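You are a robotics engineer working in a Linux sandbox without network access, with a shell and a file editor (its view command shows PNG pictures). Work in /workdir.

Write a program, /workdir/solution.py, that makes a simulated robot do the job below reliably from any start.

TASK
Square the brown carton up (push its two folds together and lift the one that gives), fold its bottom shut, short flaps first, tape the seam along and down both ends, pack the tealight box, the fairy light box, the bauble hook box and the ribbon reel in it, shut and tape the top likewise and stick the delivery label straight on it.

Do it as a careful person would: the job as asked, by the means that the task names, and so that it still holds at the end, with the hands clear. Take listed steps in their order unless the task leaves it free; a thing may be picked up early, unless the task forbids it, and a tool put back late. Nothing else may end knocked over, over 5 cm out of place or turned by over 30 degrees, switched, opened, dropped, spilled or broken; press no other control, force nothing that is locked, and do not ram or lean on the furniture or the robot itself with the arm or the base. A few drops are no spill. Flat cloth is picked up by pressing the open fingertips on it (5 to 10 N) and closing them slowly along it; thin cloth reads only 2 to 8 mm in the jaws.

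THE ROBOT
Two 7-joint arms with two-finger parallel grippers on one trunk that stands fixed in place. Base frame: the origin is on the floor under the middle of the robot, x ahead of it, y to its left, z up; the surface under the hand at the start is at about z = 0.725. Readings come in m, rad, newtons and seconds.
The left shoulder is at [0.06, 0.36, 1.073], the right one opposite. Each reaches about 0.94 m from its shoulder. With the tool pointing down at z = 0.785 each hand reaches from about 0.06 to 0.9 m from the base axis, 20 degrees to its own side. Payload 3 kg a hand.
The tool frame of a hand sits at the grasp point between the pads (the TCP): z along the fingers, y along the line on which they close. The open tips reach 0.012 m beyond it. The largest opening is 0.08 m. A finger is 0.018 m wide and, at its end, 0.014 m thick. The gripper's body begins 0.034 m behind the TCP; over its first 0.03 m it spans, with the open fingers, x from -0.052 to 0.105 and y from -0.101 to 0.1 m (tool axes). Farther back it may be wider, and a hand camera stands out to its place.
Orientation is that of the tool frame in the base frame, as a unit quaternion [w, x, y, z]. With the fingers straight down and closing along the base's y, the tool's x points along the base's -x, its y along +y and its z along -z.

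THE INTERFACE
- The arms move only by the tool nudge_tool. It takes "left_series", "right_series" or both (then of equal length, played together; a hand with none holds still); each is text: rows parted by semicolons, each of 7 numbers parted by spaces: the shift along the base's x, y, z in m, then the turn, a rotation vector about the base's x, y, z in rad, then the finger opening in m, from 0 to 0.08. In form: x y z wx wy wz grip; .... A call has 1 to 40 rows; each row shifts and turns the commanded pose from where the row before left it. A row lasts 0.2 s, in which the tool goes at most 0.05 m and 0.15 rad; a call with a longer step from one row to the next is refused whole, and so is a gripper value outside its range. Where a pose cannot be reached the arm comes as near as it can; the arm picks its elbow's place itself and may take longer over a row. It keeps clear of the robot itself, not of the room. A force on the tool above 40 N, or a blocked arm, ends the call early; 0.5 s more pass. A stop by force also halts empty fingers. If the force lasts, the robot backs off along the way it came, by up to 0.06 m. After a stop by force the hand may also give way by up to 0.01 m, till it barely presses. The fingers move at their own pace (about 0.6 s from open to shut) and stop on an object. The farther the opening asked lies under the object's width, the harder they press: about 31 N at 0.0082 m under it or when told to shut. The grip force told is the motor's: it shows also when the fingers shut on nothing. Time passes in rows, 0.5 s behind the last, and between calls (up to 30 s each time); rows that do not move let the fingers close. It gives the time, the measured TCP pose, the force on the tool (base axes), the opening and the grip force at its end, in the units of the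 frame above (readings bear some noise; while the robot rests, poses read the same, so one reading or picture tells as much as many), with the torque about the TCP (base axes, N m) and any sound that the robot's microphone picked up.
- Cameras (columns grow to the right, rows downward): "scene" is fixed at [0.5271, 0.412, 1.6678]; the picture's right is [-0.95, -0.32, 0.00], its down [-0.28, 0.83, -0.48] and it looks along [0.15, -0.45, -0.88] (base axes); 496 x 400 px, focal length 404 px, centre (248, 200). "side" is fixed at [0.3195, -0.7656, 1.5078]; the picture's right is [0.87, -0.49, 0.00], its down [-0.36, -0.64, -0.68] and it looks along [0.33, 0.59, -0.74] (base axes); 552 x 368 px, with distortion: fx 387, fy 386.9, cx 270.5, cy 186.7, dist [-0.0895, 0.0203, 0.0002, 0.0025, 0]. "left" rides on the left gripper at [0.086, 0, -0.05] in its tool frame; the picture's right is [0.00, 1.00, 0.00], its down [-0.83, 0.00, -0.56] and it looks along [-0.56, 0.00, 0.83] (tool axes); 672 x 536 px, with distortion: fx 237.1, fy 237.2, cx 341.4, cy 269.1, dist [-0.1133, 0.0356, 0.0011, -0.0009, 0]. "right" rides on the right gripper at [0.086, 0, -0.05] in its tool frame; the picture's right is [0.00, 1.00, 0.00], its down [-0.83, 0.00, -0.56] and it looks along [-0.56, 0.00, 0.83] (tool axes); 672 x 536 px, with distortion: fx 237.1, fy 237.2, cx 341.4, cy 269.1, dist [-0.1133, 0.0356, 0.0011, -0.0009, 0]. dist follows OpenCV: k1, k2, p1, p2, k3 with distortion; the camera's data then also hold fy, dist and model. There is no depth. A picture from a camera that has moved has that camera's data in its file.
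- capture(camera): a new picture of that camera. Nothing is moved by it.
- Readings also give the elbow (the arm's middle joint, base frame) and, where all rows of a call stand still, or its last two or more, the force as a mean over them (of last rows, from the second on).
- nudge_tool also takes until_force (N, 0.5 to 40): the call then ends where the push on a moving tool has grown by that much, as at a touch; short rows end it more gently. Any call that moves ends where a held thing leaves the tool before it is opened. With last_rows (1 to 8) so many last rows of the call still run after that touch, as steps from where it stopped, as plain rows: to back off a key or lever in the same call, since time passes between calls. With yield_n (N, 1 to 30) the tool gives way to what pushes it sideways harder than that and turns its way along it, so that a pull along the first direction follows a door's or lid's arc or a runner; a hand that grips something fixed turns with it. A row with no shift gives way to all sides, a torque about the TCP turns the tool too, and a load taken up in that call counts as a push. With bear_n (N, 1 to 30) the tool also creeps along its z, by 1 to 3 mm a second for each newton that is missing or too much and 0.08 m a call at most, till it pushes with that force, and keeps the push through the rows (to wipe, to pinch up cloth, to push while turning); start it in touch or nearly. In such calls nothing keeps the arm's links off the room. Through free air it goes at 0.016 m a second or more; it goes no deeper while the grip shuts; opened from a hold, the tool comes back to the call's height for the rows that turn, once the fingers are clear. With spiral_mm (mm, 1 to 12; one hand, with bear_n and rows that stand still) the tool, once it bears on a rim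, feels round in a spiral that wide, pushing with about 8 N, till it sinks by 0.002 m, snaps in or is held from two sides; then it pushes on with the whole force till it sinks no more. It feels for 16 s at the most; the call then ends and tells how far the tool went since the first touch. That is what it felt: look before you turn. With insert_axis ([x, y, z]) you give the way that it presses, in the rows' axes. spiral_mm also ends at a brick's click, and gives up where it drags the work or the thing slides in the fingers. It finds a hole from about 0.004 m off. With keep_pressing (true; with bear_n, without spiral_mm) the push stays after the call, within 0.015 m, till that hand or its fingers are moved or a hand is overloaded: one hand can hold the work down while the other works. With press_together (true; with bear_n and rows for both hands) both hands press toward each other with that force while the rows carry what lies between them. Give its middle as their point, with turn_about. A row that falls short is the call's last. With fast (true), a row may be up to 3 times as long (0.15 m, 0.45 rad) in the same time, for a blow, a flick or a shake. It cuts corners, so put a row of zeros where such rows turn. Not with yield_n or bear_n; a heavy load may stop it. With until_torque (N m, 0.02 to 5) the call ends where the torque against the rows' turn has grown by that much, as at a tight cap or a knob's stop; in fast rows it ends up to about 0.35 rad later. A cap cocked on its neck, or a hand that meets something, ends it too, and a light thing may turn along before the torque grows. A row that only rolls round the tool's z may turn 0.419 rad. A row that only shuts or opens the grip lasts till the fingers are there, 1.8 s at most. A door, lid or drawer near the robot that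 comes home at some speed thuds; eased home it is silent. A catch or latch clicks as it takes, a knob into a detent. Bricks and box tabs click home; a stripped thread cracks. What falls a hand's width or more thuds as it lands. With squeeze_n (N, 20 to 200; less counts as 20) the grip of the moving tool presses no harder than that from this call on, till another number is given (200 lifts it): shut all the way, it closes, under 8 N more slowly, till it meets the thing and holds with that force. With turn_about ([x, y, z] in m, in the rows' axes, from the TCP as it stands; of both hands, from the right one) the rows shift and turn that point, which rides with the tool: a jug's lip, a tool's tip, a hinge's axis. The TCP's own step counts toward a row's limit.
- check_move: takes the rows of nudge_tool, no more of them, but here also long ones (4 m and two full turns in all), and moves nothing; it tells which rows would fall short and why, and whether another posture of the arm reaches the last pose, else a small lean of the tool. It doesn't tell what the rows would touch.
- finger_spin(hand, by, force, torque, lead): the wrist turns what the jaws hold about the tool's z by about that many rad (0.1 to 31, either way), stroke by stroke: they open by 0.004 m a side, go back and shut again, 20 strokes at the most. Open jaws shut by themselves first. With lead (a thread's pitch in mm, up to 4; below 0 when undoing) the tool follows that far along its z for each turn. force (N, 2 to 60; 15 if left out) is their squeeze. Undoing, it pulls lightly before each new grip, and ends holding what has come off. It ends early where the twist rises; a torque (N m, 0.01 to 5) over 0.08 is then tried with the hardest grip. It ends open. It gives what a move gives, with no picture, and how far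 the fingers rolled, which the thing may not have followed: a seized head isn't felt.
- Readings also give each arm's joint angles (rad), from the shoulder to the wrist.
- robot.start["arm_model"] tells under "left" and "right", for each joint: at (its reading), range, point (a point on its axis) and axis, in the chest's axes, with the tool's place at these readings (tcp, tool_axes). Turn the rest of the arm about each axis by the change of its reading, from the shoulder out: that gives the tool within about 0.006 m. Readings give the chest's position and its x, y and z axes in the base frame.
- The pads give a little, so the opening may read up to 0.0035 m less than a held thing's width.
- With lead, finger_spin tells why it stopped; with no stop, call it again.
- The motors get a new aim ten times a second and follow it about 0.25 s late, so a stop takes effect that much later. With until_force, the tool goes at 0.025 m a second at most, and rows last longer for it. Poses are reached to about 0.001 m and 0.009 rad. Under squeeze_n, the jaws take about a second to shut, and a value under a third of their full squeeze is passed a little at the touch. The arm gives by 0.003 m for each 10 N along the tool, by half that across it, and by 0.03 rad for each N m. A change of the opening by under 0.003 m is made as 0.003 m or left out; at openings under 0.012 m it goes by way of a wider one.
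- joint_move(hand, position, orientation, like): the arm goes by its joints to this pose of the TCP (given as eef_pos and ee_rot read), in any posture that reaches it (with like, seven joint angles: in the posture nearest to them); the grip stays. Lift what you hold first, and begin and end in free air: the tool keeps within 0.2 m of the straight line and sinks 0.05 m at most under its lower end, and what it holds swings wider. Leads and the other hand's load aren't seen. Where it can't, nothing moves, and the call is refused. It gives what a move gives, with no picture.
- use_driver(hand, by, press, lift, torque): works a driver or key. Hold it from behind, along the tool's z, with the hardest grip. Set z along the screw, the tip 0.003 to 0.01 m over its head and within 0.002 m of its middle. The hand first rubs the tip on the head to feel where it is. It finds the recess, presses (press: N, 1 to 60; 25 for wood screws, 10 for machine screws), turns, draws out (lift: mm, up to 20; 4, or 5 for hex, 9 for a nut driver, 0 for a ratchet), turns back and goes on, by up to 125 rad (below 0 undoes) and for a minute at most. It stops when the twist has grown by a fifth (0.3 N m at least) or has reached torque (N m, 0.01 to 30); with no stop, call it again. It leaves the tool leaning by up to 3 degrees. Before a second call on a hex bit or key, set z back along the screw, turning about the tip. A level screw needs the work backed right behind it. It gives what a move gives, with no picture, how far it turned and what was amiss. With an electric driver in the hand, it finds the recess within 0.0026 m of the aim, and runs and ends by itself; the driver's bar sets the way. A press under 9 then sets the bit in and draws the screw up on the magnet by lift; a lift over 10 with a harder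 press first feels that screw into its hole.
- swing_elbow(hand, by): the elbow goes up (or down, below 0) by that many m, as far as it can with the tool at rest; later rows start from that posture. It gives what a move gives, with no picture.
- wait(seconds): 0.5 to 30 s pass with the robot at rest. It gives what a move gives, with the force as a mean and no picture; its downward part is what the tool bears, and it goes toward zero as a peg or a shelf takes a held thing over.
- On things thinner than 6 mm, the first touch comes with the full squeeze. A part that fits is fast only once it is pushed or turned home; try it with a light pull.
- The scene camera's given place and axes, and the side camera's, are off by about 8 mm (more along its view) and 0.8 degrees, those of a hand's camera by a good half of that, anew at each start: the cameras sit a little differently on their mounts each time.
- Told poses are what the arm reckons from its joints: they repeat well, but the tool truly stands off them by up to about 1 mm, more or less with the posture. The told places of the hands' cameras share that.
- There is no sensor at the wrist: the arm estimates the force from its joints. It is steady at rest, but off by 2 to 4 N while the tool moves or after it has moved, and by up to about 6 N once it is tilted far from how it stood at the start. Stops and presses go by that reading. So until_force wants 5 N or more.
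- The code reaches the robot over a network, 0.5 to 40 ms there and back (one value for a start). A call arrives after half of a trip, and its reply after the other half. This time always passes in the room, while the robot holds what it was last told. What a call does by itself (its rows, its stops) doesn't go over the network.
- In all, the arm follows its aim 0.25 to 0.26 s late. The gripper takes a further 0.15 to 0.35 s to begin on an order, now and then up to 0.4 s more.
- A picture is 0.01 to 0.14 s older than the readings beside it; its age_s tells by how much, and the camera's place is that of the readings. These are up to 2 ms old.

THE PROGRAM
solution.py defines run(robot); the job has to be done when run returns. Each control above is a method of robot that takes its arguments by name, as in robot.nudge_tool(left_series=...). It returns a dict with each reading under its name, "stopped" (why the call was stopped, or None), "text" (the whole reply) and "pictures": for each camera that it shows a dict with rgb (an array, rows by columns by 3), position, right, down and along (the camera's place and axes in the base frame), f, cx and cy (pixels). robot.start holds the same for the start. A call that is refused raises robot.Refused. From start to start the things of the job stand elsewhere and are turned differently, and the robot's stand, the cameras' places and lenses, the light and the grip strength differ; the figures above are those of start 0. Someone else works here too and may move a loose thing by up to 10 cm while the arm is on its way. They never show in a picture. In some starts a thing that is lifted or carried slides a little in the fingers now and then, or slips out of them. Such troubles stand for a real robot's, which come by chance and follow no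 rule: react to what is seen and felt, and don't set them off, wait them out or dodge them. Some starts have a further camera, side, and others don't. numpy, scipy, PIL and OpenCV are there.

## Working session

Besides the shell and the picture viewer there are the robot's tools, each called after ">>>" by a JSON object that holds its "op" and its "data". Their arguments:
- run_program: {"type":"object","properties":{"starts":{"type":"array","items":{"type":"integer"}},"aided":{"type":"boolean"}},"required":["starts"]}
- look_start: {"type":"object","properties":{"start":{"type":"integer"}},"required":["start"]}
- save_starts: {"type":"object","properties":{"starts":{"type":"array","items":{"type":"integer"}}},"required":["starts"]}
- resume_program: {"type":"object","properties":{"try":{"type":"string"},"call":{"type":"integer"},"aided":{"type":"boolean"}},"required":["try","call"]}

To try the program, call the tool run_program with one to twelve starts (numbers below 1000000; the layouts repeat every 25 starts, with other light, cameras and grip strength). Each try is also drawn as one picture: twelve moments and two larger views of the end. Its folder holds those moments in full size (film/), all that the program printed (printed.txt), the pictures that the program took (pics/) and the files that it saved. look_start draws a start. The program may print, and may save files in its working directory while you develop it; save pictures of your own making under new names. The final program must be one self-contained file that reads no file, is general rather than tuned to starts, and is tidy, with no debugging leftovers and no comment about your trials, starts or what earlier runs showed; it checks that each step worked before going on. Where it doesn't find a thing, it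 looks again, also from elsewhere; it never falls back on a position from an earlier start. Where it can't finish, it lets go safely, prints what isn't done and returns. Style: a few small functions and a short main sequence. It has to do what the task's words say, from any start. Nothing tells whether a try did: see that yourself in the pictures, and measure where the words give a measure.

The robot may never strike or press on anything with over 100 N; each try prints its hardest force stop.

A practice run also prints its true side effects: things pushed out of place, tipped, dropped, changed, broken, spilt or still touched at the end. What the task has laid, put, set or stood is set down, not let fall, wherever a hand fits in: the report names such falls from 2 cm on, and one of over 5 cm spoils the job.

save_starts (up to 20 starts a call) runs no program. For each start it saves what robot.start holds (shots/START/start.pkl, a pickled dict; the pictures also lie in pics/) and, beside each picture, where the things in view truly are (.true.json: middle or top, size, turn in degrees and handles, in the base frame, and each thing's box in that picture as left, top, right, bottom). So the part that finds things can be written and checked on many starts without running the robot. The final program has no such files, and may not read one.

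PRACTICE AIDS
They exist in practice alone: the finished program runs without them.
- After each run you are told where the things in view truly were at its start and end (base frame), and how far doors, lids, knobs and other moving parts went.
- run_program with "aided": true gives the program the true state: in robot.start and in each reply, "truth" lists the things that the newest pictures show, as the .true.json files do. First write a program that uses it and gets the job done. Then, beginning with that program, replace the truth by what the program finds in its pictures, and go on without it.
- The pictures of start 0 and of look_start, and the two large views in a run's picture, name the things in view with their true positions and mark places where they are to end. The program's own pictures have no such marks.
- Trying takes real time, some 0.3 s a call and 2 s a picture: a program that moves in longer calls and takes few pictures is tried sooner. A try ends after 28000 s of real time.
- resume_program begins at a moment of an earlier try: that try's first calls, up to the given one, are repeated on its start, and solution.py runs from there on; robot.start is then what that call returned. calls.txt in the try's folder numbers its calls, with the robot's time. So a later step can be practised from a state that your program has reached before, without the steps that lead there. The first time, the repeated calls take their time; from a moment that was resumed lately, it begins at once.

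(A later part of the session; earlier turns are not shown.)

```bash
cd /workdir && cat src/2_shapes.py
```

```text
# ---------------------------------------------------------------- shapes
# A shape is a list of prisms, and a prism is an array of its two end polygons.

CARD = 0.0035
LENGTH, WIDTH, HEIGHT, FLAP = 0.22, 0.15, 0.102, 0.0755     # from crease to crease
STEP = 0.004                     # the short flaps' creases lie this much nearer to the middle
FOLD = (LENGTH + WIDTH) / 2      # from the middle of the flat carton to either fold
GOODS = {'tealight box': (0.118, 0.042, 0.036), 'fairy light box': (0.085, 0.05, 0.04),
         'bauble hook box': (0.065, 0.045, 0.025), 'ribbon reel': (0.056, 0.056, 0.03)}
LABEL = (0.114, 0.076)
FEEDER = TABLE + 0.075
HANDLE = vec(-0.0774, -0.0254, TABLE + 0.029)                # where the tape gun is gripped, from its roll's middle
ROLLER = vec(0.1044, -0.0596, TABLE + 0.029)
ROLLER_RADIUS = 0.012

# The tape gun lies hub up, but may fall on any side, or stay on edge with its tail propped up.
# For each lie its turn and the height of its roll's middle.
HUB_UP, HUB_DOWN, ON_ROLL, ON_ROLLER = range(4)
LIES = [(np.eye(3), 0.029), (rot(X, 180), 0.029), (rot(Y, -20.7) @ rot(X, -90), 0.0528), (rot(Y, -6.9) @ rot(X, 90), 0.0587),
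        *[(rot(Y, pitch) @ rot(X, lean - 90), 0.056) for pitch, lean in ((-4, 0), (12, 0), (28, 0), (28, 24), (28, -24))]]

# The squared carton turns about its cross axis by quarters; each stance has its own middle height.
FLAT, ON_END, BOTTOM_UP, ON_OTHER_END, UPRIGHT = range(5)
MIDDLE = TABLE + vec(CARD, LENGTH / 2 + CARD, HEIGHT / 2 + FLAP, LENGTH / 2 + CARD, (HEIGHT + CARD) / 2)
OUTWARD = (-X, X, Y, -Y)         # near, far, left and right wall
SHORT, LONG = slice(1, 3), slice(3, 5)    # the flaps in a form
SPLAYED = vec(0, -46, -46, -55, -55)

# The hand as boxes in the tool frame: body, cable block, camera, camera stalk and wrist.
HAND = [((-0.02, -0.102, -0.06), (0.02, 0.102, -0.034)), ((-0.031, -0.102, -0.125), (0.031, 0.102, -0.06)),
        ((-0.052, -0.015, -0.08), (0, 0.015, -0.045)), ((0.068, -0.013, -0.075), (0.105, 0.013, -0.04)),
        ((0, -0.013, -0.085), (0.105, 0.013, -0.06)), ((-0.055, -0.055, -0.3), (0.055, 0.055, -0.1))]


def slab(corner, a, b, c):
    ring = corner + np.array([0 * a, a, a + b, b])
    return np.array([ring, ring + c])


def block(x, y, z):
    """A box between the given limits."""
    return slab(vec(x[0], y[0], z[0]), (x[1] - x[0]) * X, (y[1] - y[0]) * Y, (z[1] - z[0]) * Z)


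def drum(x, y, radius, z):
    angles = np.arange(0, 360, 18)
    return np.array([np.c_[x + radius * cos(angles), y + radius * sin(angles), 0 * angles + level] for level in z])


def flat_shape():
    long, short = HEIGHT / 2 + FLAP, HEIGHT / 2 + FLAP - STEP
    return [block((-long, long), (FOLD - LENGTH, FOLD), (TABLE, TABLE + CARD)),
            block((-long, long), (-FOLD, LENGTH - FOLD), (TABLE + 0.009, TABLE + 0.0125)),
            block((-short, short), (-FOLD, FOLD), (TABLE + 0.003, TABLE + 0.0085))]


def carton_shape(stance, form):
    """The squared carton. Its form is its shear and the angles of the flaps at the end that is (or will next be) up."""
    shear, lower = form[0], 90 if stance >= ON_OTHER_END else 0
    shape = []
    for out, upper in zip(OUTWARD, form[1:]):
        is_long = abs(out[1])
        along = np.cross(Z, out) * (LENGTH if is_long else WIDTH)
        corner = out * (WIDTH if is_long else LENGTH) / 2 - along / 2
        half = HEIGHT / 2 - (0 if is_long else STEP)
        shape.append(slab(corner - half * Z, along, 2 * half * Z, CARD * out))
        for up, angle in ((Z, upper), (-Z, lower)):
            flap, face = up * cos(angle) - out * sin(angle), out * cos(angle) + up * sin(angle)
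            shape.append(slab(corner + half * up + CARD / 2 * (out - face), along, FLAP * flap, CARD * face))
    skew = np.array([[cos(shear), 0, 0], [sin(shear), 1, 0], [0, 0, 1]])
    if stance in (BOTTOM_UP, UPRIGHT):
        return [prism @ skew + MIDDLE[stance] * Z for prism in shape]
    return [prism @ (rot(Y, -90) @ skew).T + (TABLE + CARD + LENGTH / 2 * cos(shear)) * Z for prism in shape]


def good_size(name, lie):
    """A box that has fallen over lies on its side, and the reel upside down."""
    length, width, height = GOODS[name]
    return (length, height, width) if lie and length != width else GOODS[name]


def good_shape(length, width, height):
    if length == width:
        return [drum(0, 0, width / 2, (TABLE, TABLE + height))]
    return [block((-length / 2, length / 2), (-width / 2, width / 2), (TABLE, TABLE + height))]


def in_lie(lie, points):
    """Where points of the gun as it lies hub up are in another lie."""
    turn, height = LIES[lie]
    return (points - HANDLE * Z) @ turn.T + (TABLE + height) * Z


def gun_shape(lie):
    """Its roll, its handle, its roller with the tape that runs there, and the rest of its nose."""
    tape = (TABLE + 0.005, TABLE + 0.053)
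    parts = [drum(0, 0, 0.0528, tape), block((-0.1874, -0.0644), (-0.0364, -0.0144), (TABLE + 0.014, TABLE + 0.044)),
             np.array([[(-0.01, -0.052, z), (0.106, -0.072, z), (0.116, -0.06, z), (0.105, -0.048, z)] for z in tape]),
             block((0.07, 0.117), (-0.072, -0.018), (TABLE, TABLE + 0.058))]
    return [in_lie(lie, prism) for prism in parts]


def gun_plate(lie):
    """The outer face of the side plate on which the gun's parts are mounted."""
    corners = [(-0.075, -0.041), (-0.075, 0.014), (0.051, 0.014), (0.103, -0.061), (0.097, -0.069)]
    return in_lie(lie, np.array([[(x, y, TABLE + 0.001) for x, y in corners]]))


def label_shape():
    return [block((-LABEL[0] / 2, LABEL[0] / 2), (-LABEL[1] / 2, LABEL[1] / 2), (FEEDER - 0.0002, FEEDER))]


def feeder_shape():
    return [*label_shape(), block((-0.035, 0.085), (-0.06, 0.06), (TABLE, FEEDER + 0.002))]


def cloud(shape, spacing=0.012):
    """Points all over the shape's side faces and its two ends."""
    points = []
    for prism in shape:
        axis = prism.mean(axis=1, keepdims=True).repeat(prism.shape[1], axis=1)
        for inner, outer in ((prism[0], prism[1]), (axis[0], prism[0]), (axis[1], prism[1])):
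            for a, b, c, d in zip(inner, outer, np.roll(inner, 1, 0), np.roll(outer, 1, 0)):
                u = np.linspace(0, 1, 2 + int(np.linalg.norm(b - a) / spacing))[:, None, None]
                v = np.linspace(0, 1, 2 + int(np.linalg.norm(d - b) / spacing))[None, :, None]
                points.append(((a + u * (b - a)) * (1 - v) + (c + u * (d - c)) * v).reshape(-1, 3))
    return np.unique(np.concatenate(points).round(3), axis=0)


def bounds(shape):
    return [(prism.min(axis=(0, 1)), prism.max(axis=(0, 1))) for prism in shape]


def gap(points, boxes):
    """The least distance from the points to the boxes; negative where one is inside."""
    beyond = [np.maximum(low - points, points - high) for low, high in np.array(boxes)]
    return min((np.linalg.norm(np.maximum(d, 0), axis=1) + np.minimum(d.max(axis=1), 0)).min() for d in beyond)


def wrist(hand, pose):
    """The middle of the wrist, and the way from there to the shoulder."""
    middle = pose.p - 0.21 * pose.R[:, 2]
    return middle, SHOULDER * (1, SIDE[hand], 1) - middle


def hand_gap(hand, pose, points):
    """How near the hand and the joint behind it come to the points or to the table."""
    middle, back = wrist(hand, pose)
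    back -= (back @ pose.R[:, 2]) * pose.R[:, 2]
    joint = np.linalg.norm(points - middle - 0.088 * back / np.linalg.norm(back), axis=1).min() - 0.085
    outer = pose.grip / 2 + 0.014
    fingers = [((-FINGER, -outer, -0.01), (FINGER, outer, TIP)), ((-0.011, -outer - 0.012, -0.034), (0.011, outer + 0.012, -0.01))]
    lowest = pose.p[2] + (np.array(HAND) * pose.R[2]).min(axis=1).sum(axis=1).min()
    return min(gap((points - pose.p) @ pose.R, HAND + fingers), joint, lowest - TABLE - 0.004)


def hand_shape(pose, opening):
    """What the hand's body and fingers hide from a camera."""
    shape = [block(*zip(*box)) for box in HAND[:2]]
    for side in (1, -1):
        inner = side * opening / 2
        shape.append(block((-0.01, 0.01), (inner, inner + side * 0.016), (-0.012, TIP + 0.001)))
        shape.append(slab(vec(-0.012, inner, -0.006), 0.024 * X, side * 0.018 * Y, vec(0, side * 0.012, -0.034)))
    return [prism @ pose.R.T + pose.p for prism in shape]
```

```bash
cd /workdir && cat src/3_sight.py
```

```text
# ---------------------------------------------------------------- seeing

# Each colour's hue (the direction of log R/G and log B/G), the tolerance of that, and its least saturation.
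HUES = {'card': (-61, 16, 0.2), 'red': (-4, 26, 0.4), 'red or amber': (-35, 60, 0.5),
        'green': (-140, 40, 0.14), 'blue': (138, 40, 0.12)}
GLOSSY = ('green', 'blue')       # these show white where they glare
COLOURS = {'carton': 'card', 'tape gun': 'red', 'label': 'paper', 'tealight box': 'green', 'fairy light box': 'blue',
           'ribbon reel': 'red', 'bauble hook box': 'white'}
FALLEN_COLOURS = {**COLOURS, 'tape gun': 'red or amber', 'ribbon reel': 'white'}
HANDLE_SECTION = [*itertools.product((-0.011, 0.011), (-0.0125, 0.0125)), *itertools.product((-0.0074, 0.0074), (-0.016, 0.016))]
# Things of which only some parts show the colour.
MARKS = {'tape gun': [drum(0.002, 0.0015, 0.0384, (TABLE + 0.0535, TABLE + 0.054)),
                      np.array([[(x, -0.0256 + y, TABLE + 0.029 + z) for y, z in HANDLE_SECTION] for x in (-0.186, -0.061)])],
         'ribbon reel': [drum(0, 0, 0.024, (TABLE + 0.0298, TABLE + 0.03))]}
# For a search: the size of the patch of colour, the turn after which it looks the same, and the area.
GOODS_AREA = (0.48, 1.02, -0.42, 0.47)
SEARCH = {'carton': (0.25, 180, (0.5, 0.9, -0.45, 0.1)), 'tape gun': (0.07, 360, (0.5, 1.1, -0.8, 0.05)),
          'label': (0.09, 180, (0.55, 1.05, -0.85, -0.35)), 'tealight box': (0.07, 180, GOODS_AREA),
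          'fairy light box': (0.06, 180, GOODS_AREA), 'bauble hook box': (0.05, 180, GOODS_AREA), 'ribbon reel': (0.05, 1, GOODS_AREA)}
Sighting = namedtuple('Sighting', 'quality spot form')
CLEAR = 1.3                      # the quality of a sighting that is beyond doubt
ENOUGH = {'white': 1.2, 'paper': 1.05, 'red or amber': 0.65}    # the least quality, where it differs from the usual
FLAP_DOUBT = 150                 # pixels of card in the wrong place
LOOSE_MOUNT = vec(0.004, 0.004, 0.005, 0.5, 0.5, 0.5)


def quality(sighting):
    return sighting.quality


def looseness(name):
    """How far a rough spot of the thing may be off; the round reel has no yaw to fit."""
    return vec(0.01, 0.01, 0 if name == 'ribbon reel' else 5)


def ramp(value, low, high):
    return np.clip((value - low) / (high - low), 0, 1)


def sample(image, pixels):
    """The image's values at an array of pixel places; zero outside it."""
    places = np.clip(pixels, -9, 9999).astype(np.float32)
    return cv2.remap(image, places.reshape(len(places), -1, 2), None, cv2.INTER_LINEAR).reshape(places.shape[:-1] + image.shape[2:])


class View:
    """A picture of a hand's camera, freed of distortion. The mount corrects the camera's told place."""

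    def __init__(self, picture, mount):
        self.lens = np.array([[picture['f'], 0, picture['cx']], [0, picture.get('fy', picture['f']), picture['cy']], [0, 0, 1]])
        flat = cv2.undistort(picture['rgb'], self.lens, np.array(picture.get('dist', np.zeros(5)), float))
        self.rgb = cv2.GaussianBlur(flat.astype(np.float32), (0, 0), 0.7)
        self.axes = np.c_[picture['right'], picture['down'], picture['along']]
        self.place, self.mount = np.array(picture['position']), mount
        self.free = np.pad(np.ones(np.array(flat.shape[:2]) // 2 - 6, np.uint8), 3)
        self.grey, self.maps = None, {}

    def screen(self, shape):
        """Leave out what the shape hides."""
        self.free[cv2.dilate(self.shadow(shape), np.ones((9, 9))) > 0] = 0

    def project(self, points):
        """Pixels, and depths along the camera's axis."""
        local = ((points - self.place) @ self.axes - self.mount[:3]) @ rot(self.mount[3:], 1)
        return local @ self.lens[:2].T / np.maximum(local[..., 2:], 0.01), local[..., 2]

    def shadow(self, shape):
        """What the shape covers, at half the picture's size. A lone polygon hides the rest when it faces the camera."""
        mask = np.zeros_like(self.free)
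        for prism in shape:
            pixels, depth = self.project(prism.reshape(-1, 3))
            if depth.max() > 0.02 and (len(prism) > 1 or cv2.contourArea(pixels.astype(np.float32), True) < 0):
                cv2.fillConvexPoly(mask, cv2.convexHull((4 * pixels - 2).round().astype(np.int32)), len(prism) - 1, shift=3)
        return mask

    def sees(self, pixels):
        return sample(self.free, pixels / 2) > 0

    def table_grey(self):
        pixels, _ = self.project(grid(0.58, 0.92, -0.7, 0.38, 0.01, TABLE).reshape(-1, 3))
        colours = sample(self.rgb, pixels)[self.sees(pixels)]
        near = np.abs(np.log((colours + 1) / np.median(colours, axis=0))).max(axis=1) < 0.3
        return np.median(colours[near], axis=0)

    def likeness(self, colour):
        """From 0 to 1, how much each pixel is of the colour; at half the picture's size."""
        if colour not in self.maps:
            tone = np.log((cv2.resize(self.rgb, self.free.shape[::-1], interpolation=cv2.INTER_AREA) + 4) / (self.grey + 4))
            red, blue = tone[..., 0] - tone[..., 1], tone[..., 2] - tone[..., 1]
            like = ramp(tone.mean(axis=2), 0.3, 0.7)
            if colour in ('white', 'paper'):
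                like *= ramp(np.hypot(red, blue), 0.4, 0.27)
            elif colour != 'light':
                hue, tolerance, least = HUES[colour]
                off = abs(wrap(np.degrees(np.arctan2(blue, red)) - hue))
                like = ramp(off, tolerance, tolerance / 2) * ramp(np.hypot(red, blue), 0.75 * least, 1.15 * least)
            self.maps[colour] = like.astype(np.float32)
        return self.maps[colour]

    def likeness_at(self, colour, pixels):
        return sample(self.likeness(colour), pixels / 2 - 0.25)

    def fill(self, shape, colour):
        """The number of pixels in the shape's outline and the colour's sum over them; the same for a rim round it."""
        mask = self.shadow(shape)
        zones = mask & self.free, (cv2.dilate(mask, np.ones((7, 7))) - mask) & self.free
        maps = self.likeness(colour), self.likeness('light' if colour == 'white' else colour)
        return np.array([cv2.countNonZero(zone) * vec(1, cv2.mean(like, zone)[0]) for like, zone in zip(maps, zones)])

    def shows_tape(self, points, across):
        """For each point on the card, whether a strip through it looks unlike the bare card on both sides."""
        offsets = vec(-0.016, -0.01, 0.01, 0.016, -0.045, -0.038, 0.038, 0.045)
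        pixels, depth = self.project(points[:, None] + offsets[:, None] * across)
        tone = np.log(sample(self.rgb, pixels) + 4)
        change = np.median(tone[:, :4], axis=1) - np.median(tone[:, 4:], axis=1)
        self.signal = np.where((self.sees(pixels) & (depth > 0.03)).all(axis=1), np.maximum(change[:, 0] - change[:, 2], change.min(axis=1)), np.nan) #D
        tinted, glaring = change[:, 0] - change[:, 2] > 0.2, change.min(axis=1) > 0.2
        return (self.sees(pixels) & (depth > 0.03)).all(axis=1) & (tinted | glaring)

    def outline(self, shape):
        """Places along the shape's outline: the weights that mix each from its corners, and the outward directions."""
        corners = np.concatenate([prism.reshape(-1, 3) for prism in shape])
        pixels, depth = self.project(corners)
        pick, mixes, normals, first = np.eye(len(corners)), [], [], 0
        for prism in shape:
            hull = first + cv2.convexHull(pixels[first:first + prism.size // 3].astype(np.float32), returnPoints=False).ravel()
            first += prism.size // 3
            for a, b in zip(hull, np.roll(hull, -1)):
                along = pixels[b] - pixels[a]
                count = int(np.clip(np.linalg.norm(along) / 6, 1, 40))
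                share = (np.arange(count)[:, None] + 0.5) / count
                mixes.append(pick[a] * (1 - share) + pick[b] * share)
                normals.append(np.tile(vec(along[1], -along[0]) / (np.linalg.norm(along) + 1e-9), (count, 1)))
        mix, normal = np.concatenate(mixes), np.concatenate(normals)
        places, depth = self.project(mix @ corners)
        inside, outside = (sample(self.shadow(shape), (places + far * normal) / 2) > 0 for far in (-3, 4))
        keep = self.sees(places) & (depth > 0.03) & ~outside & (inside | (len(shape[-1]) > 1))
        return mix[keep], normal[keep], places[keep]

    def edges(self, places, normal, colour, reach):
        """How far along each direction the colour's edge lies; nan where there is none within reach."""
        steps = np.arange(-reach - 3, reach + 3.1, 0.25)
        line = places[:, None] + steps[:, None] * normal[:, None]
        rgb, like = sample(self.rgb, line), self.likeness_at(colour, line)
        if colour in GLOSSY:
            like = np.maximum(like, 0.5 * self.likeness_at('white', line))
        change = np.linalg.norm(rgb[:, 16:-8] - rgb[:, 8:-16], axis=2)
        inside, outside, steps = like[:, :-24], like[:, 24:], steps[12:-12]
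        rough = (change * (inside + 0.1) * (1.2 - outside) * np.exp(-(steps / reach) ** 2 / 2)).argmax(axis=1)
        best = np.where(abs(steps - steps[rough, None]) <= 1, change, 0).argmax(axis=1)
        rows = np.arange(len(places))
        return np.where((change[rows, best] > 8) & (inside[rows, best] > 0.2) & (abs(steps[best]) < reach), steps[best], np.nan)


def grid(x_from, x_to, y_from, y_to, step, z):
    x, y = np.mgrid[x_from:x_to:step, y_from:y_to:step]
    return np.dstack([x, y, z + 0 * x])


def overlap(views, shape, colour):
    """A score that peaks where the colour fills the shape, and the colour's contrast across the outline."""
    (area, inside), (rim_area, outside) = sum(view.fill(shape, colour) for view in views)
    return inside - 0.4 * area - 0.5 * outside, inside / (area + 10) - outside / (rim_area + 1)


def climb(score, values, steps):
    """Change the values in place, one by one and in ever smaller steps, as long as the score grows."""
    best = score()
    for scale in (1, 0.5, 0.25):
        for _ in range(8):
            before = best
            for index, way in itertools.product(np.flatnonzero(steps), (scale, -scale)):
                values[index] += way * steps[index]
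                now = score()
                if now > best:
                    best = now
                else:
                    values[index] -= way * steps[index]
            if best == before:
                break


def fit_edges(views, things, values, spreads, reaches=(7, 4, 2.5)):
    """Change the values in place until the outlines of the things, each a shape's function and a colour, lie on edges.

    Returns the share of the outlines that does.
    """
    cuts = np.cumsum([len(array) for array in values])[:-1]
    guess, spread = np.concatenate(values), np.concatenate(spreads)
    state = np.zeros(len(guess))

    def misses(state, matches):
        for array, part in zip(values, np.split(guess + state * spread, cuts)):
            array[:] = part
        corners = [np.concatenate([prism.reshape(-1, 3) for prism in shape_of()]) for shape_of, _ in things]
        return np.concatenate([[]] + [((view.project(mix @ corners[index])[0] - aims) * normal).sum(axis=1)
                                      for view, index, mix, normal, aims in matches])

    for reach in reaches:
        matches, total = [], 5
        for view, (index, (shape_of, colour)) in itertools.product(views, enumerate(things)):
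            mix, normal, places = view.outline(shape_of())
            if len(places):
                offset = view.edges(places, normal, colour, reach)
                found = ~np.isnan(offset)
                matches.append((view, index, mix[found], normal[found], (places + offset[:, None] * normal)[found]))
                total += len(places)
        miss = misses(state, matches)
        slopes = np.array([(misses(state + 0.01 * unit, matches) - miss) / 0.01 for unit in np.eye(len(state))]).T
        step = 0 * state
        for scale in np.linspace(reach, reach / 5, 8):
            weighted = slopes.T / (1 + ((miss + slopes @ step) / scale) ** 2) ** 2 / 4
            step = -np.linalg.solve(weighted @ slopes + np.eye(len(state)), weighted @ miss + state)
        state += step
        miss = misses(state, matches)
    return (abs(miss) < 1.5).sum() / total


def likely_spots(views, colour, level, size, area):
    """Where on a level plane a patch of the colour of about that size stands out most."""
    places = grid(*area, 0.005, level)
    seen, colours = 0.5, 0
    for view in views:
        pixels, depth = view.project(places)
        shown = view.sees(pixels) & (depth > 0.03)
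        seen, colours = seen + shown, colours + shown * view.likeness_at(colour, pixels)
    border = cv2.BORDER_CONSTANT if size > 0.1 else cv2.BORDER_REFLECT      # a large patch all but fills its area
    inner, outer = (cv2.GaussianBlur(colours / seen, (0, 0), size * share / 0.005, borderType=border) for share in (0.3, 0.8))
    height = inner - 1.6 * outer
    peaks = (height == cv2.dilate(height, np.ones((7, 7)))) & (height > 0.3 * height.max()) & (height > 0.02)
    return places[peaks][np.argsort(-height[peaks])[:5], :2]


class Bench:
    """The arms, and what the hand cameras have shown of the things on the table."""

    def __init__(self, robot):
        self.robot, self.arms = robot, Arms(robot)
        self.mounts, self.grey = {hand: np.zeros(6) for hand in SIDE}, {}
        self.stance, self.form = FLAT, np.zeros(5)
        self.lie = dict.fromkeys(COLOURS, 0)
        self.spot = {}           # the things on the table
        self.stowed = set()      # what is in or on the carton
        self.home = None         # where the tape gun belongs

    def shape(self, name, form=None):
        if name == 'carton':
            return flat_shape() if self.stance == FLAT else carton_shape(self.stance, self.form if form is None else form)
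        if name in GOODS:
            return good_shape(*self.size(name))
        return gun_shape(self.lie[name]) if name == 'tape gun' else label_shape()

    def size(self, name):
        return good_size(name, self.lie[name])

    def points_of(self, name):
        return at(self.spot[name], cloud(feeder_shape() if name == 'label' else self.shape(name)))

    def points(self, *but):
        return np.concatenate([np.zeros((0, 3))] + [self.points_of(name) for name in self.spot if name not in but])

    def colour(self, name):
        return (FALLEN_COLOURS if self.lie[name] else COLOURS)[name]

    def marks(self, name, spot, form=None, raised=0):
        """The parts of the thing that show its colour, were it at the spot."""
        parts, colour = self.shape(name, form), self.colour(name)
        if colour == 'red':
            parts = MARKS[name]
        elif colour == 'white':
            parts = [np.array([parts[0][1] - 0.0002 * Z, parts[0][1]])]
        elif name == 'tape gun':
            parts = [*parts[:3], gun_plate(self.lie[name])]
        return [at(spot, prism) + raised * Z for prism in parts]

    def view(self, hand):
        view = View(self.robot.capture(camera=hand)['pictures'][hand], self.mounts[hand])
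        for each in SIDE:
            pose = self.arms.pose(each)
            view.screen(hand_shape(pose, self.arms.width(each)))
            if each in self.arms.held:
                name, grasp = self.arms.held[each]
                view.screen([(prism - grasp.p) @ grasp.R @ pose.R.T + pose.p for prism in self.shape(name)])
        if hand not in self.grey:
            self.grey[hand] = view.table_grey()
        view.grey = self.grey[hand]
        return view

    def fit(self, name, views, spot, form, raised=0):
        """Fit the thing's outline to the edges in the pictures, from the spot and the form on."""
        spot, form, colour, bends = spot.copy(), form.copy(), self.colour(name), np.zeros(5)
        if name == 'carton' and self.stance != FLAT:
            bends[0] = 6 if self.stance == ON_END else 1
            bends[1:] = (form[1:] < 80) * (self.stance in (BOTTOM_UP, UPRIGHT)) * (8 if len(views) > 1 else 2)
        things = [(lambda: self.marks(name, spot, form, raised), colour)]
        on_edges = fit_edges(views, things, [spot, form], [0.4 * looseness(name), bends])
        return Sighting(on_edges + overlap(views, things[0][0](), colour)[1], spot, form)

    def roam(self, name, views, spot, form, raised=0):
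        """Move the outline onto the nearest patch of the thing's colour and fit it there."""
        spot = spot.copy()
        climb(lambda: overlap(views, self.marks(name, spot, form, raised), self.colour(name))[0], spot, 1.4 * looseness(name))
        starts = [vec(*at(spot, along * X)[:2], spot[2]) for along in (0, 0.007, -0.007, 0.014, -0.014)]
        return max((self.fit(name, views, start, form, raised) for start in starts), key=quality)

    def guesses(self, name, views, area, raised=0):
        """The spots in the area at which the thing most likely is."""
        size, period, _ = SEARCH[name]
        colour, scored, marks = self.colour(name), [], self.marks(name, 0 * Z, raised=raised)
        patches = [mark.mean(axis=(0, 1)) for mark in marks[:2]] if name == 'tape gun' else [marks[0].max(axis=(0, 1)) * Z]
        for patch in patches:
            for place in likely_spots(views, colour, patch[2], size, area):
                spots = [vec(*(place - (rot(Z, yaw) @ patch)[:2]), yaw) for yaw in np.arange(-period / 2, period / 2, 15)]
                scores = [overlap(views, self.marks(name, spot, raised=raised), colour)[0] for spot in spots]
                scored.append((max(scores), spots[np.argmax(scores)]))
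        return [spot for _, spot in sorted(scored, key=lambda pair: -pair[0])[:3]]

    def sight(self, name, views, spot, form, area=None, raised=0):
        """The best sighting at or near the spot, or else anywhere in the area."""
        best = Sighting(0, spot, form)
        if spot is not None:
            best = self.fit(name, views, spot, form, raised)
            best = max(best, self.roam(name, views, spot, form, raised), key=lambda other: other.quality + 0.04 * (other is best))
        if area and best.quality < CLEAR:
            best = max([best] + [self.roam(name, views, guess, form, raised) for guess in self.guesses(name, views, area, raised)], key=quality)
        print('   sight', name, len(views), round(best.quality, 2), best.spot is None or best.spot.round(4), best.form.round() if name == 'carton' else '') #D
        return best

    def seen_form(self, views, spot, form):
        """The carton's form, with any flap put right that the views clearly show at another angle."""
        for index in range(1, 5):
            forms = [np.where(np.arange(5) == index, angle, form) for angle in (form[index], -55, -25, 0, 50, 90)]
            scores = [overlap(views, self.marks('carton', spot, other), 'card')[0] for other in forms]
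            if max(scores) > scores[0] + FLAP_DOUBT:
                form = forms[np.argmax(scores)]
        return form

    def find_lie(self, name, views, area, levels=(0,)):
        """Tell on which side a thing lies that has fallen; returns the quality of its best sighting."""
        qualities = []
        for lie in range(1 if name not in self.arms.lost else len(LIES) if name == 'tape gun' else 2):
            self.lie[name] = lie
            best = max(self.sight(name, views, None, self.form, area, raised).quality for raised in levels)
            qualities.append(best - 0.3 * (lie > 0 and name == 'ribbon reel'))
        self.lie[name] = int(np.argmax(qualities))
        return max(qualities)

    def find(self, name, views, area=None):
        """Take the thing's spot from the views; returns whether they show it."""
        if name != 'carton' and self.stance != FLAT:
            for view in views:
                view.screen(self.marks('carton', self.spot['carton']))
        if area and name in self.arms.lost:
            self.find_lie(name, views, area)
        best = self.sight(name, views, self.spot.get(name), self.form, area)
        if name == 'carton' and self.stance in (BOTTOM_UP, UPRIGHT) and len(views) > 1:
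            spot = best.spot if best.quality > CLEAR else self.spot[name]
            form = self.seen_form(views, spot, best.form)
            if form is not best.form:
                best = max(best, self.sight(name, views, spot, form), key=quality)
        found = best.quality > ENOUGH.get(self.colour(name), 0.85)
        if found:
            self.spot[name], self.form = best.spot, best.form
        return found

    def look(self, name, *hands):
        """Find the thing again with these hands' cameras; returns its spot."""
        require(self.find(name, [self.view(hand) for hand in hands]), f'the {name} is not where it was')
        return self.spot[name]

    def stays(self, name, hand):
        """Whether the thing, though partly hidden, is still seen at its spot."""
        seen = self.sight(name, [self.view(hand)], self.spot[name], self.form)
        return seen.quality > 0.6 and apart(seen.spot, self.spot[name]) < 0.014

    def calibrate(self, views):
        """Correct the cameras' mounts so that all views agree on the things that are easy to tell."""
        found = {name: self.sight(name, views, None, self.form, SEARCH[name][2]) for name in COLOURS if name != 'bauble hook box'}
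        spots = {name: sighting.spot for name, sighting in found.items() if sighting.quality > 0.75}
        things = [(lambda name=name: self.marks(name, spots[name]), COLOURS[name]) for name in spots]
        fit_edges(views, things, [*spots.values(), *self.mounts.values()], [*map(looseness, spots), LOOSE_MOUNT, LOOSE_MOUNT],
                  reaches=(8, 6, 5, 4, 3, 2.5))
```

```bash
cd /workdir && sed -n 1,400p src/4_steps.py
```

```text
# ---------------------------------------------------------------- looking round

# Places (x, y, z, yaw, lean) of the left hand, which the right hand mirrors; the second round is for what is still missing.
SURVEY = [[(0.56, 0.2, 1.08, 0, 0), (0.62, 0.12, 1.04, -70, 0), (0.56, 0.07, 1.02, 50, 10), (0.66, 0.09, 1.04, -150, 18)],
          [(0.68, 0.3, 1.06, -90, 0), (0.7, 0.1, 1.06, 0, 10), (0.5, 0.12, 1.06, 0, 0)]]


def both(pose_of, *args):
    """Mirrored ways for the two hands, from a function of the side and each of the values."""
    return {hand: [pose_of(s, *values) for values in zip(*args)] for hand, s in SIDE.items()}


def park(bench, *hands):
    """Bring the hands to their places beside the work, with the arms in the plain posture."""
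    arms = bench.arms
    rest = {hand: Pose(vec(0.64, -0.04 + 0.46 * SIDE[hand], 1.06), DOWN, 0.08) for hand in hands}
    try:
        arms.travel(**rest)
    except Trouble:
        if min(arms.goal[hand].p[2] for hand in hands) < 1.0:
            raise
    for hand in hands:
        if arms.tangled(hand, 0.8) or np.linalg.norm(arms.goal[hand].p - rest[hand].p) > 0.01:
            print('   untangle', hand, arms.readings[hand + '_joint angles']) #D
            arms.untangle(hand, rest[hand])


def form_in(stance):
    """The form of a carton that has just come into the stance."""
    return vec(15 * (stance == ON_END), 0, 0, 0, 0)


def find_stance(bench, views):
    """After a turn that went wrong, the carton may be a quarter further on or back."""
    options = []
    for stance, form in [(bench.stance, bench.form)] + [(s, form_in(s)) for s in (bench.stance + 1, bench.stance - 1)]:
        if FLAT <= stance <= UPRIGHT:
            bench.stance, bench.form = stance, form
            options.append((bench.sight('carton', views, None, form, SEARCH['carton'][2]).quality - 0.2 * bool(options), stance, form))
    _, bench.stance, bench.form = max(options, key=lambda option: option[0])


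def survey(bench):
    """Look over the table from several places and find all that is on it."""
    missing = [name for name in COLOURS if name not in bench.stowed and name not in [held for held, _ in bench.arms.held.values()]]
    views = []
    for places in SURVEY:
        for x, y, z, yaw, lean in places:
            bench.arms.move(**{hand: [Pose(vec(x, s * (y + 0.12) - 0.12, z), aim(s * yaw, lean, 180), 0.08)] for hand, s in SIDE.items()})
            views += [bench.view(hand) for hand in SIDE]
        if not bench.spot:
            bench.calibrate(views)
        elif 'carton' in missing:
            find_stance(bench, views)
        missing = [name for name in missing if not bench.find(name, views, SEARCH[name][2])]
        if not missing:
            break
    for name in missing:
        print(f'The {name} is not to be seen on the table.')
        if name != 'carton':
            bench.spot.pop(name, None)
    require('carton' not in missing, 'the carton is not found')
    if bench.home is None and 'tape gun' in bench.spot:
        spots = [bench.spot['tape gun'] + 0.035 * way for way in (0 * X, -X, Y, X)]
        bench.home = max(spots, key=lambda spot: min(room_at_gun(bench, spot), 0.005))


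def approach(bench, name, height=1.06, **hover):
    """Bring the hands to poses near the thing and look, until it is seen to have stayed as it was."""
    require(name in bench.spot, f'the {name} is not found')
    for _ in range(4):
        spot, form = bench.spot[name], bench.form
        bench.arms.travel(spot, height, **hover)
        moved = apart(spot, bench.look(name, *hover))
        require(abs(bench.form - form).max() < 25, 'the carton or a flap does not stand as it should')
        if moved < 0.012:
            return bench.spot[name]
        require(name not in GOODS, f'the {name} has been moved')
        height = 0
    raise Trouble(f'the {name} keeps moving')


def close_in(bench, name, hand, hover, near):
    """Look at the thing from above and again from close by, as it may be moved meanwhile."""
    spot = approach(bench, name, 0.98, **{hand: hover})
    bench.arms.move(spot, **{hand: [near]}, step=0.03)
    if not bench.stays(name, hand):
        spot = approach(bench, name, 0, **{hand: hover})
        bench.arms.move(spot, **{hand: [near]}, step=0.03)
    return spot


def inspect_carton(bench):
    """Look at the squared carton from both sides."""
    level = MIDDLE[bench.stance] + 0.23
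    return approach(bench, 'carton', **{hand: tip((-0.02, 0.21 * s, level), aim(-90 * s, 12, 90 * s), 0.08)
                                        for hand, s in SIDE.items()})


# ---------------------------------------------------------------- squaring the carton

def room_to_open(spot, others):
    """How much room the flat carton and the hands at its folds have at a spot."""
    zones = [((-0.128, -FOLD, 0), (0.128, FOLD, 2)), ((-0.105, -FOLD - 0.045, 0), (0.105, FOLD + 0.035, 2)),
             ((-0.02, -FOLD - 0.085, 0), (0.02, FOLD + 0.04, 2))]
    return gap(seen_from(spot, others), zones)


def slide_flat(bench, goal):
    arms = bench.arms
    press = tip((0, -0.035, TABLE + 0.025), DOWN, 0.08)
    spot = approach(bench, 'carton', 0.95, right=shifted(press, 0.18 * Z))
    arms.move(spot, right=[press])
    arms.shift('right', -0.025 * Z, until_force=6)
    press.p[2] = arms.goal['right'].p[2]
    arms.move(spot + 1.05 * (goal - spot), right=[press], step=0.008, turn=2, bear_n=8)
    arms.shift('right', 0.22 * Z)
    bench.spot['carton'] = goal
    bench.look('carton', 'right')


def make_room(bench):
    """Slide the flat carton, under the fingertips, to where both its folds are free."""
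    offsets = itertools.product((-0.005, 0.015), np.arange(-0.08, 0.1, 0.01), range(-12, 13, 4))
    spots = [WORK * (1, 1, 0) + offset for offset in offsets]
    for _ in range(8):
        here, others = bench.spot['carton'], bench.points('carton')
        goal = max(spots, key=lambda spot: min(room_to_open(spot, others), 0.03) - 0.05 * apart(spot, WORK))
        room = room_to_open(goal, others)
        print('   room', round(room, 3), goal, here.round(3), round(room_to_open(here, others), 3)) #D
        if room < 0.012:
            nearest = min(GOODS.keys() & bench.spot, key=lambda name: room_to_open(goal, bench.points_of(name)))
            require(move_aside(bench, nearest, 0.16), f'the {nearest} cannot be moved out of the way')
        elif apart(here, goal) < 0.04 and room_to_open(here, others) > min(room, 0.02) - 0.01:
            return
        else:
            slide_flat(bench, goal)
    raise Trouble('there is no room to open the carton')


def on_folds(opening, rise, left_lean, right_lean, slide, lift, squeeze):
    """A finger edge of each hand in the groove of a fold, for a carton opened and tipped by these angles."""
    hinge = vec(0, FOLD - LENGTH + slide, TABLE + CARD + lift)
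    left = hinge + LENGTH * vec(0, cos(rise), sin(rise)) + 0.0007 * max(0, cos(opening)) * Z
    right = hinge + WIDTH * vec(0, -cos(opening - rise), sin(opening - rise))
    right -= vec(0, 0.001 * sin(opening), 0.0025 * max(0, cos(opening)))
    inward = squeeze * (right - left) / np.linalg.norm(right - left)
    poses = []
    for point, R in ((left + inward, aim(90, left_lean, 90)), (right - inward, aim(-90, right_lean, -90))):
        poses.append(tip(point - FINGER * R[:, 0], R, 0.05))
    return poses


def follow_folds(arms, keys, first_spot, last_spot):
    """Carry the carton between its folds through the keys, each being the arguments of on_folds."""
    ways = []
    for share in np.linspace(0, 1, 5 * len(keys) - 4)[1:]:
        key = [np.interp(share, np.linspace(0, 1, len(keys)), column) for column in zip(*keys)]
        ways.append([placed(first_spot + share * (last_spot - first_spot), pose) for pose in on_folds(*key)])
    arms.move(left=[left for left, _ in ways], right=[right for _, right in ways], step=0.01, turn=3)


def feel_table(arms, hand):
    """Touch the table with the finger's edge; returns how far that stands off its told height."""
    arms.shift(hand, -0.016 * Z, until_force=6, step=0.001)
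    p, R, _ = arms.goal[hand]
    arms.shift(hand, 0.002 * Z)
    return np.clip(p[2] + TIP * R[2, 2] - FINGER * abs(R[2, 0]) - TABLE - 0.0002, -0.002, 0.002) * Z


def open_up(bench):
    """Push the folds together, lift the one that gives, bend the corners past square and stand the carton on end."""
    arms = bench.arms
    left, right = on_folds(2, 0, 10, 15, 0, 0, -0.007)
    spot = approach(bench, 'carton', 0.95, left=shifted(left, 0.13 * Z), right=shifted(right, 0.13 * Z))
    arms.move(spot, left=[shifted(left, 0.008 * Z)], right=[shifted(right, 0.008 * Z)], step=0.03)
    errors = [feel_table(arms, hand) for hand in SIDE]
    print('   table', errors) #D
    for opening, squeeze in ((2, -0.007), (2, 0.006), (6, 0.006), (6, 0.011), (10, 0.009), (15, 0.005)):
        left, right = map(shifted, on_folds(opening, 0, 10, 15, 0, 0, squeeze), errors)
        arms.move(spot, left=[left], right=[right], step=0.003)
        print('   open', opening, arms.force('left'), arms.force('right')) #D
    raised, bent = (35, 0, 15, 15, 0, 0.045, 0.002), (135, 43, 80, 32, -0.04, 0.008, 0.002)
    follow_folds(arms, [(15, 0, 10, 15, 0, 0, 0.005), (35, 0, 15, 15, 0, 0.008, 0.002), raised], spot, spot)
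    print('   raised', arms.force('left'), arms.force('right')) #D
    goal = vec(*at(WORK, 0.0365 * Y)[:2], WORK[2])
    follow_folds(arms, [raised, (55, 0, 37, 15, -0.02, 0.045, 0.002), (85, 14, 55, 21, -0.04, 0.03, 0.002),
                        (110, 25, 73, 25, -0.04, 0.015, 0.002), bent], spot, goal)
    arms.wait(20)
    print('   bent', arms.force('left'), arms.force('right')) #D
    follow_folds(arms, [bent, (115, 62, 45, 48, 0, 0.008, 0.002), (100, 74, 25, 58, 0.03, 0.003, 0.002),
                        (90, 78, 15, 58, 0.04, 0.0005, 0.002), (84, 76, 15, 56, 0.04, 0.0005, 0.002)], goal, goal)
    left, right = arms.goal['left'], arms.goal['right']
    arms.move(left=[shifted(left, vec(0, 0.02, 0.03))], right=[shifted(right, vec(0, -0.025, 0.02))], step=0.01)
    arms.move(left=[shifted(left, vec(0, 0.08, 0.06))], right=[shifted(right, vec(0, -0.06, 0.13))])
    check_turn(bench)


def check_turn(bench):
    """See that the carton stands at the work place in its next stance."""
    bench.stance += 1
    bench.spot['carton'], bench.form = WORK, form_in(bench.stance)
    inspect_carton(bench)


def square_up(bench):
    if bench.stance == FLAT:
        make_room(bench)
        fetch_goods(bench)
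        open_up(bench)


# For each stance: the hands' roll at the start, the grip from the carton's middle, and the wrists' lean.
ROLLS = {ON_END: (-90, vec(0, 0, 0.046), 0), BOTTOM_UP: (-35, vec(-0.046, 0, 0), 0),
         ON_OTHER_END: (-90, vec(-0.026, 0, 0.038), 12)}


def on_wall(side, point, spare, lean, roll=0):
    """The open fingertips so far off a long wall, beside the point, the wrist raised by the lean."""
    reach = WIDTH / 2 + CARD + FINGER * sin(lean) + spare
    return tip(point + side * reach * Y, rot(Y, roll) @ aim(90 * side, 90 - lean, 90 * side), 0.08 if lean else 0.06)


def slide_carton(bench, goal):
    """Move the squared carton over the table between both hands."""
    def clasp(side, spare, lift=0):
        return on_wall(side, (rim(bench) - 0.025 + lift) * Z, spare, 25)

    arms = bench.arms
    spot = approach(bench, 'carton', **{hand: clasp(s, 0.07, 0.08) for hand, s in SIDE.items()})
    arms.move(spot, **both(clasp, [0.025]))
    arms.move(spot, **both(clasp, [-0.006]), step=0.005)
    print('   slide', spot.round(3), goal.round(3), arms.force('left'), arms.force('right')) #D
    arms.move(goal, **both(clasp, [-0.006, 0.015]), step=0.008, turn=2)
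    arms.move(goal, **both(clasp, [0.05], [0.08]))
    bench.spot['carton'] = goal
    inspect_carton(bench)
    park(bench, *SIDE)


def roll_over(bench):
    """Take the carton by its long walls between both hands, turn it by a quarter and set it down."""
    arms = bench.arms
    start, offset, lean = ROLLS[bench.stance]
    hold = -0.008 if lean else -0.006
    first = MIDDLE[bench.stance] * Z + offset
    last = MIDDLE[bench.stance + 1] * Z + rot(Y, 90) @ offset

    def clasp(side, point, turned, spare):
        return on_wall(side, point, spare, lean, start + turned)

    def swing(side, share):
        """The light carton turns in the air; with only its top flaps open it tips close over the table."""
        height = (first[2] - TABLE) * cos(90 * share) + (last[2] - TABLE) * sin(90 * share) + 0.015 if lean else 0.225
        point = vec(first[0] + share * (last[0] - first[0]), 0, TABLE + height)
        return placed(spot + share * (WORK - spot), clasp(side, point, 90 * share, hold))

    spot = approach(bench, 'carton', **{hand: clasp(s, first + 0.06 * Z, 0, 0.08) for hand, s in SIDE.items()})
    arms.move(spot, **both(clasp, [first], [0], [0.025]))
    arms.move(spot, **both(clasp, [first], [0], [hold]), step=0.005)
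    print('   clasp', lean, hold, arms.force('left'), arms.force('right')) #D
    require(arms.force('left')[1] - arms.force('right')[1] > 4, 'the hands did not meet the carton')
    arms.move(**both(swing, np.linspace(0, 1, 17)), step=0.02)
    print('   turned', arms.force('left'), arms.force('right'), arms.heard); arms.heard = '' #D
    arms.move(WORK, **both(clasp, [last + 0.015 * Z], [90], [hold]), step=0.02)
    arms.move(WORK, **both(clasp, [last - 0.0005 * Z] * 2, [90, 90], [hold, 0.015]), step=0.005)
    arms.move(WORK, **both(clasp, [last + 0.03 * Z], [90], [0.07]))
    check_turn(bench)


def stand(bench, stance):
    square_up(bench)
    while bench.stance < stance:
        roll_over(bench)
    require(bench.stance == stance, 'the carton has turned too far')


# ---------------------------------------------------------------- flaps

def rim(bench):
    """The height of the long flaps' creases."""
    return MIDDLE[bench.stance] + HEIGHT / 2


def on_flap(bench, out, angle, radius, R, grip, inside=False):
    """The fingertips against a flap that stands at the angle (0 upright, 90 shut), so far from its crease."""
    is_long = abs(out[1])
    crease = out * (WIDTH if is_long else LENGTH) / 2 + (rim(bench) - (0 if is_long else STEP)) * Z
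    face = (out * cos(angle) + Z * sin(angle)) * (-1 if inside else 1)
    along = Z * cos(angle) - out * sin(angle)
    bulk = FINGER * abs(face @ R[:, 0]) + (0.012 + grip / 2) * abs(face @ R[:, 1])
    if not inside:
        overhang = max(0, face @ R[:, 2]) / max(0.3, -along @ R[:, 2]) if angle < 0 else 0
        bulk += CARD / 2 + (FLAP - radius) * overhang
    return tip(crease + radius * along + bulk * face, R, grip)


def from_side(side, lean):
    return aim(-90 * side, lean, 90 * side)


def from_end(side, angle=0):
    """The left hand works the near short flap and the right hand the far one, leaning back where that is far out."""
    return aim(0, 33, 180) if side > 0 else aim(180, np.interp(angle, (-60, -15), (12, 0)), 180)


def expect_flaps(bench, flaps, angles):
    bench.form = bench.form.copy()
    bench.form[flaps] = angles


def sweep(bench, pose_of, first, last, back, hold, wide=0):
    """Both hands swing a pair of flaps, so that their pushes cancel, and hold them until the creases have set."""
    arms = bench.arms
    start = {hand: shifted(pose_of(s, first), -s * wide * X) for hand, s in SIDE.items()}
    spot = approach(bench, 'carton', **{hand: shifted(pose, 0.1 * Z) for hand, pose in start.items()})
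    arms.move(spot, **{hand: [pose] for hand, pose in start.items()}, step=0.03)
    arms.move(spot, **both(pose_of, np.linspace(first, last, 18)), step=0.012)
    print('   swept', arms.force('left'), arms.force('right')) #D
    arms.wait(hold)
    arms.move(spot, **both(pose_of, np.linspace(last, back, 6)[1:]), step=0.02)
    arms.move(**{hand: [shifted(arms.goal[hand], vec(0, y * s, 0.09)) for y in (0, 0.09)] for hand, s in SIDE.items()})


def spread_long_flaps(bench):
    def push(side, angle):
        radius, lean = np.interp(angle, (-100, -60, 0), (0.047, 0.051, 0.066)), np.interp(angle, (-35, 9), (14, 23))
        return on_flap(bench, side * Y, angle, radius, from_side(side, lean), 0.04, True)

    if bench.form[LONG].max() > -30:
        sweep(bench, push, 9, -100, -35, 3)
        expect_flaps(bench, LONG, SPLAYED[LONG])


def spread_short_flaps(bench):
    def push(side, angle):
        R = aim(0, np.interp(angle, (-50, 0), (22, 33)), 180) if side > 0 else from_end(side)
        return on_flap(bench, -side * X, angle, np.interp(angle, (-85, 0), (0.05, 0.066)), R, 0, True)

    if bench.form[SHORT].max() > -25:
        sweep(bench, push, 12, -85, -25, 5)
        expect_flaps(bench, SHORT, SPLAYED[SHORT])


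def open_flaps(bench):
    """Bend the top flaps outward, out of the packing hand's way."""
    spread_long_flaps(bench)
    spread_short_flaps(bench)
    inspect_carton(bench)


def fold_short_flaps(bench):
    def push(side, angle):
        return on_flap(bench, -side * X, angle, np.interp(angle, (20, 115), (0.058, 0.045)), from_end(side, angle), 0)

    splayed = bench.form[SHORT].min() < -12
    sweep(bench, push, -58 if splayed else -15, 108, 35, 15, 0.025 * splayed)
    expect_flaps(bench, SHORT, 62)
    inspect_carton(bench)


def fold_long_flaps(bench):
    """The right hand keeps both short flaps down until the left has folded a long one over them."""
    arms = bench.arms

    def push(side, angle, lean=45):
        return on_flap(bench, side * Y, angle, np.interp(angle, (30, 90), (0.059, 0.045)), from_side(side, lean), 0.05)

    def beside(side):
        return [shifted(push(side, -62), vec(0, 0.05 * side, 0.06)), shifted(push(side, -62), vec(0, 0.02 * side, -0.004))]

    hold = tip((0, -0.045, rim(bench) - 0.002), aim(90), 0.08)
    spot = approach(bench, 'carton', left=shifted(beside(1)[0], 0.06 * Z), right=shifted(hold, 0.12 * Z))
    arms.move(spot, right=[shifted(hold, 0.055 * Z)], left=beside(1))
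    arms.move(spot, right=[hold], step=0.01)
    print('   hold', arms.force('right')) #D
    arms.move(spot, left=[push(1, angle) for angle in range(-62, 59, 6)], step=0.01)
    arms.move(spot, right=[shifted(hold, 0.1 * Z), shifted(beside(-1)[0], 0.06 * Z), *beside(-1)])
    arms.move(spot, left=[push(1, angle, np.interp(angle, (58, 90), (45, 8))) for angle in range(62, 91, 4)], step=0.01)
    arms.shift('left', -0.004 * Z, step=0.003)
    print('   A down', arms.force('left')) #D
    arms.move(spot, right=[push(-1, angle) for angle in range(-62, 95, 6)], step=0.01)
    arms.wait(8)
    arms.move(spot, **both(lambda s, angle: push(s, angle, 8 if s > 0 else 45), range(90, 19, -10)), step=0.012)
    arms.move(**{hand: [shifted(arms.goal[hand], vec(0, 0.06 * s, 0.08))] for hand, s in SIDE.items()})
    expect_flaps(bench, slice(1, 5), (89, 89, 48, 48))
    inspect_carton(bench)


def shut_flaps(bench):
    """Short flaps first; the long ones are spread beforehand, as the hands need their room."""
    if bench.form[SHORT].min() < 40:
        spread_long_flaps(bench)
        fold_short_flaps(bench)
    if bench.form[LONG].min() < 25:
        fold_long_flaps(bench)


# ---------------------------------------------------------------- tape
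```

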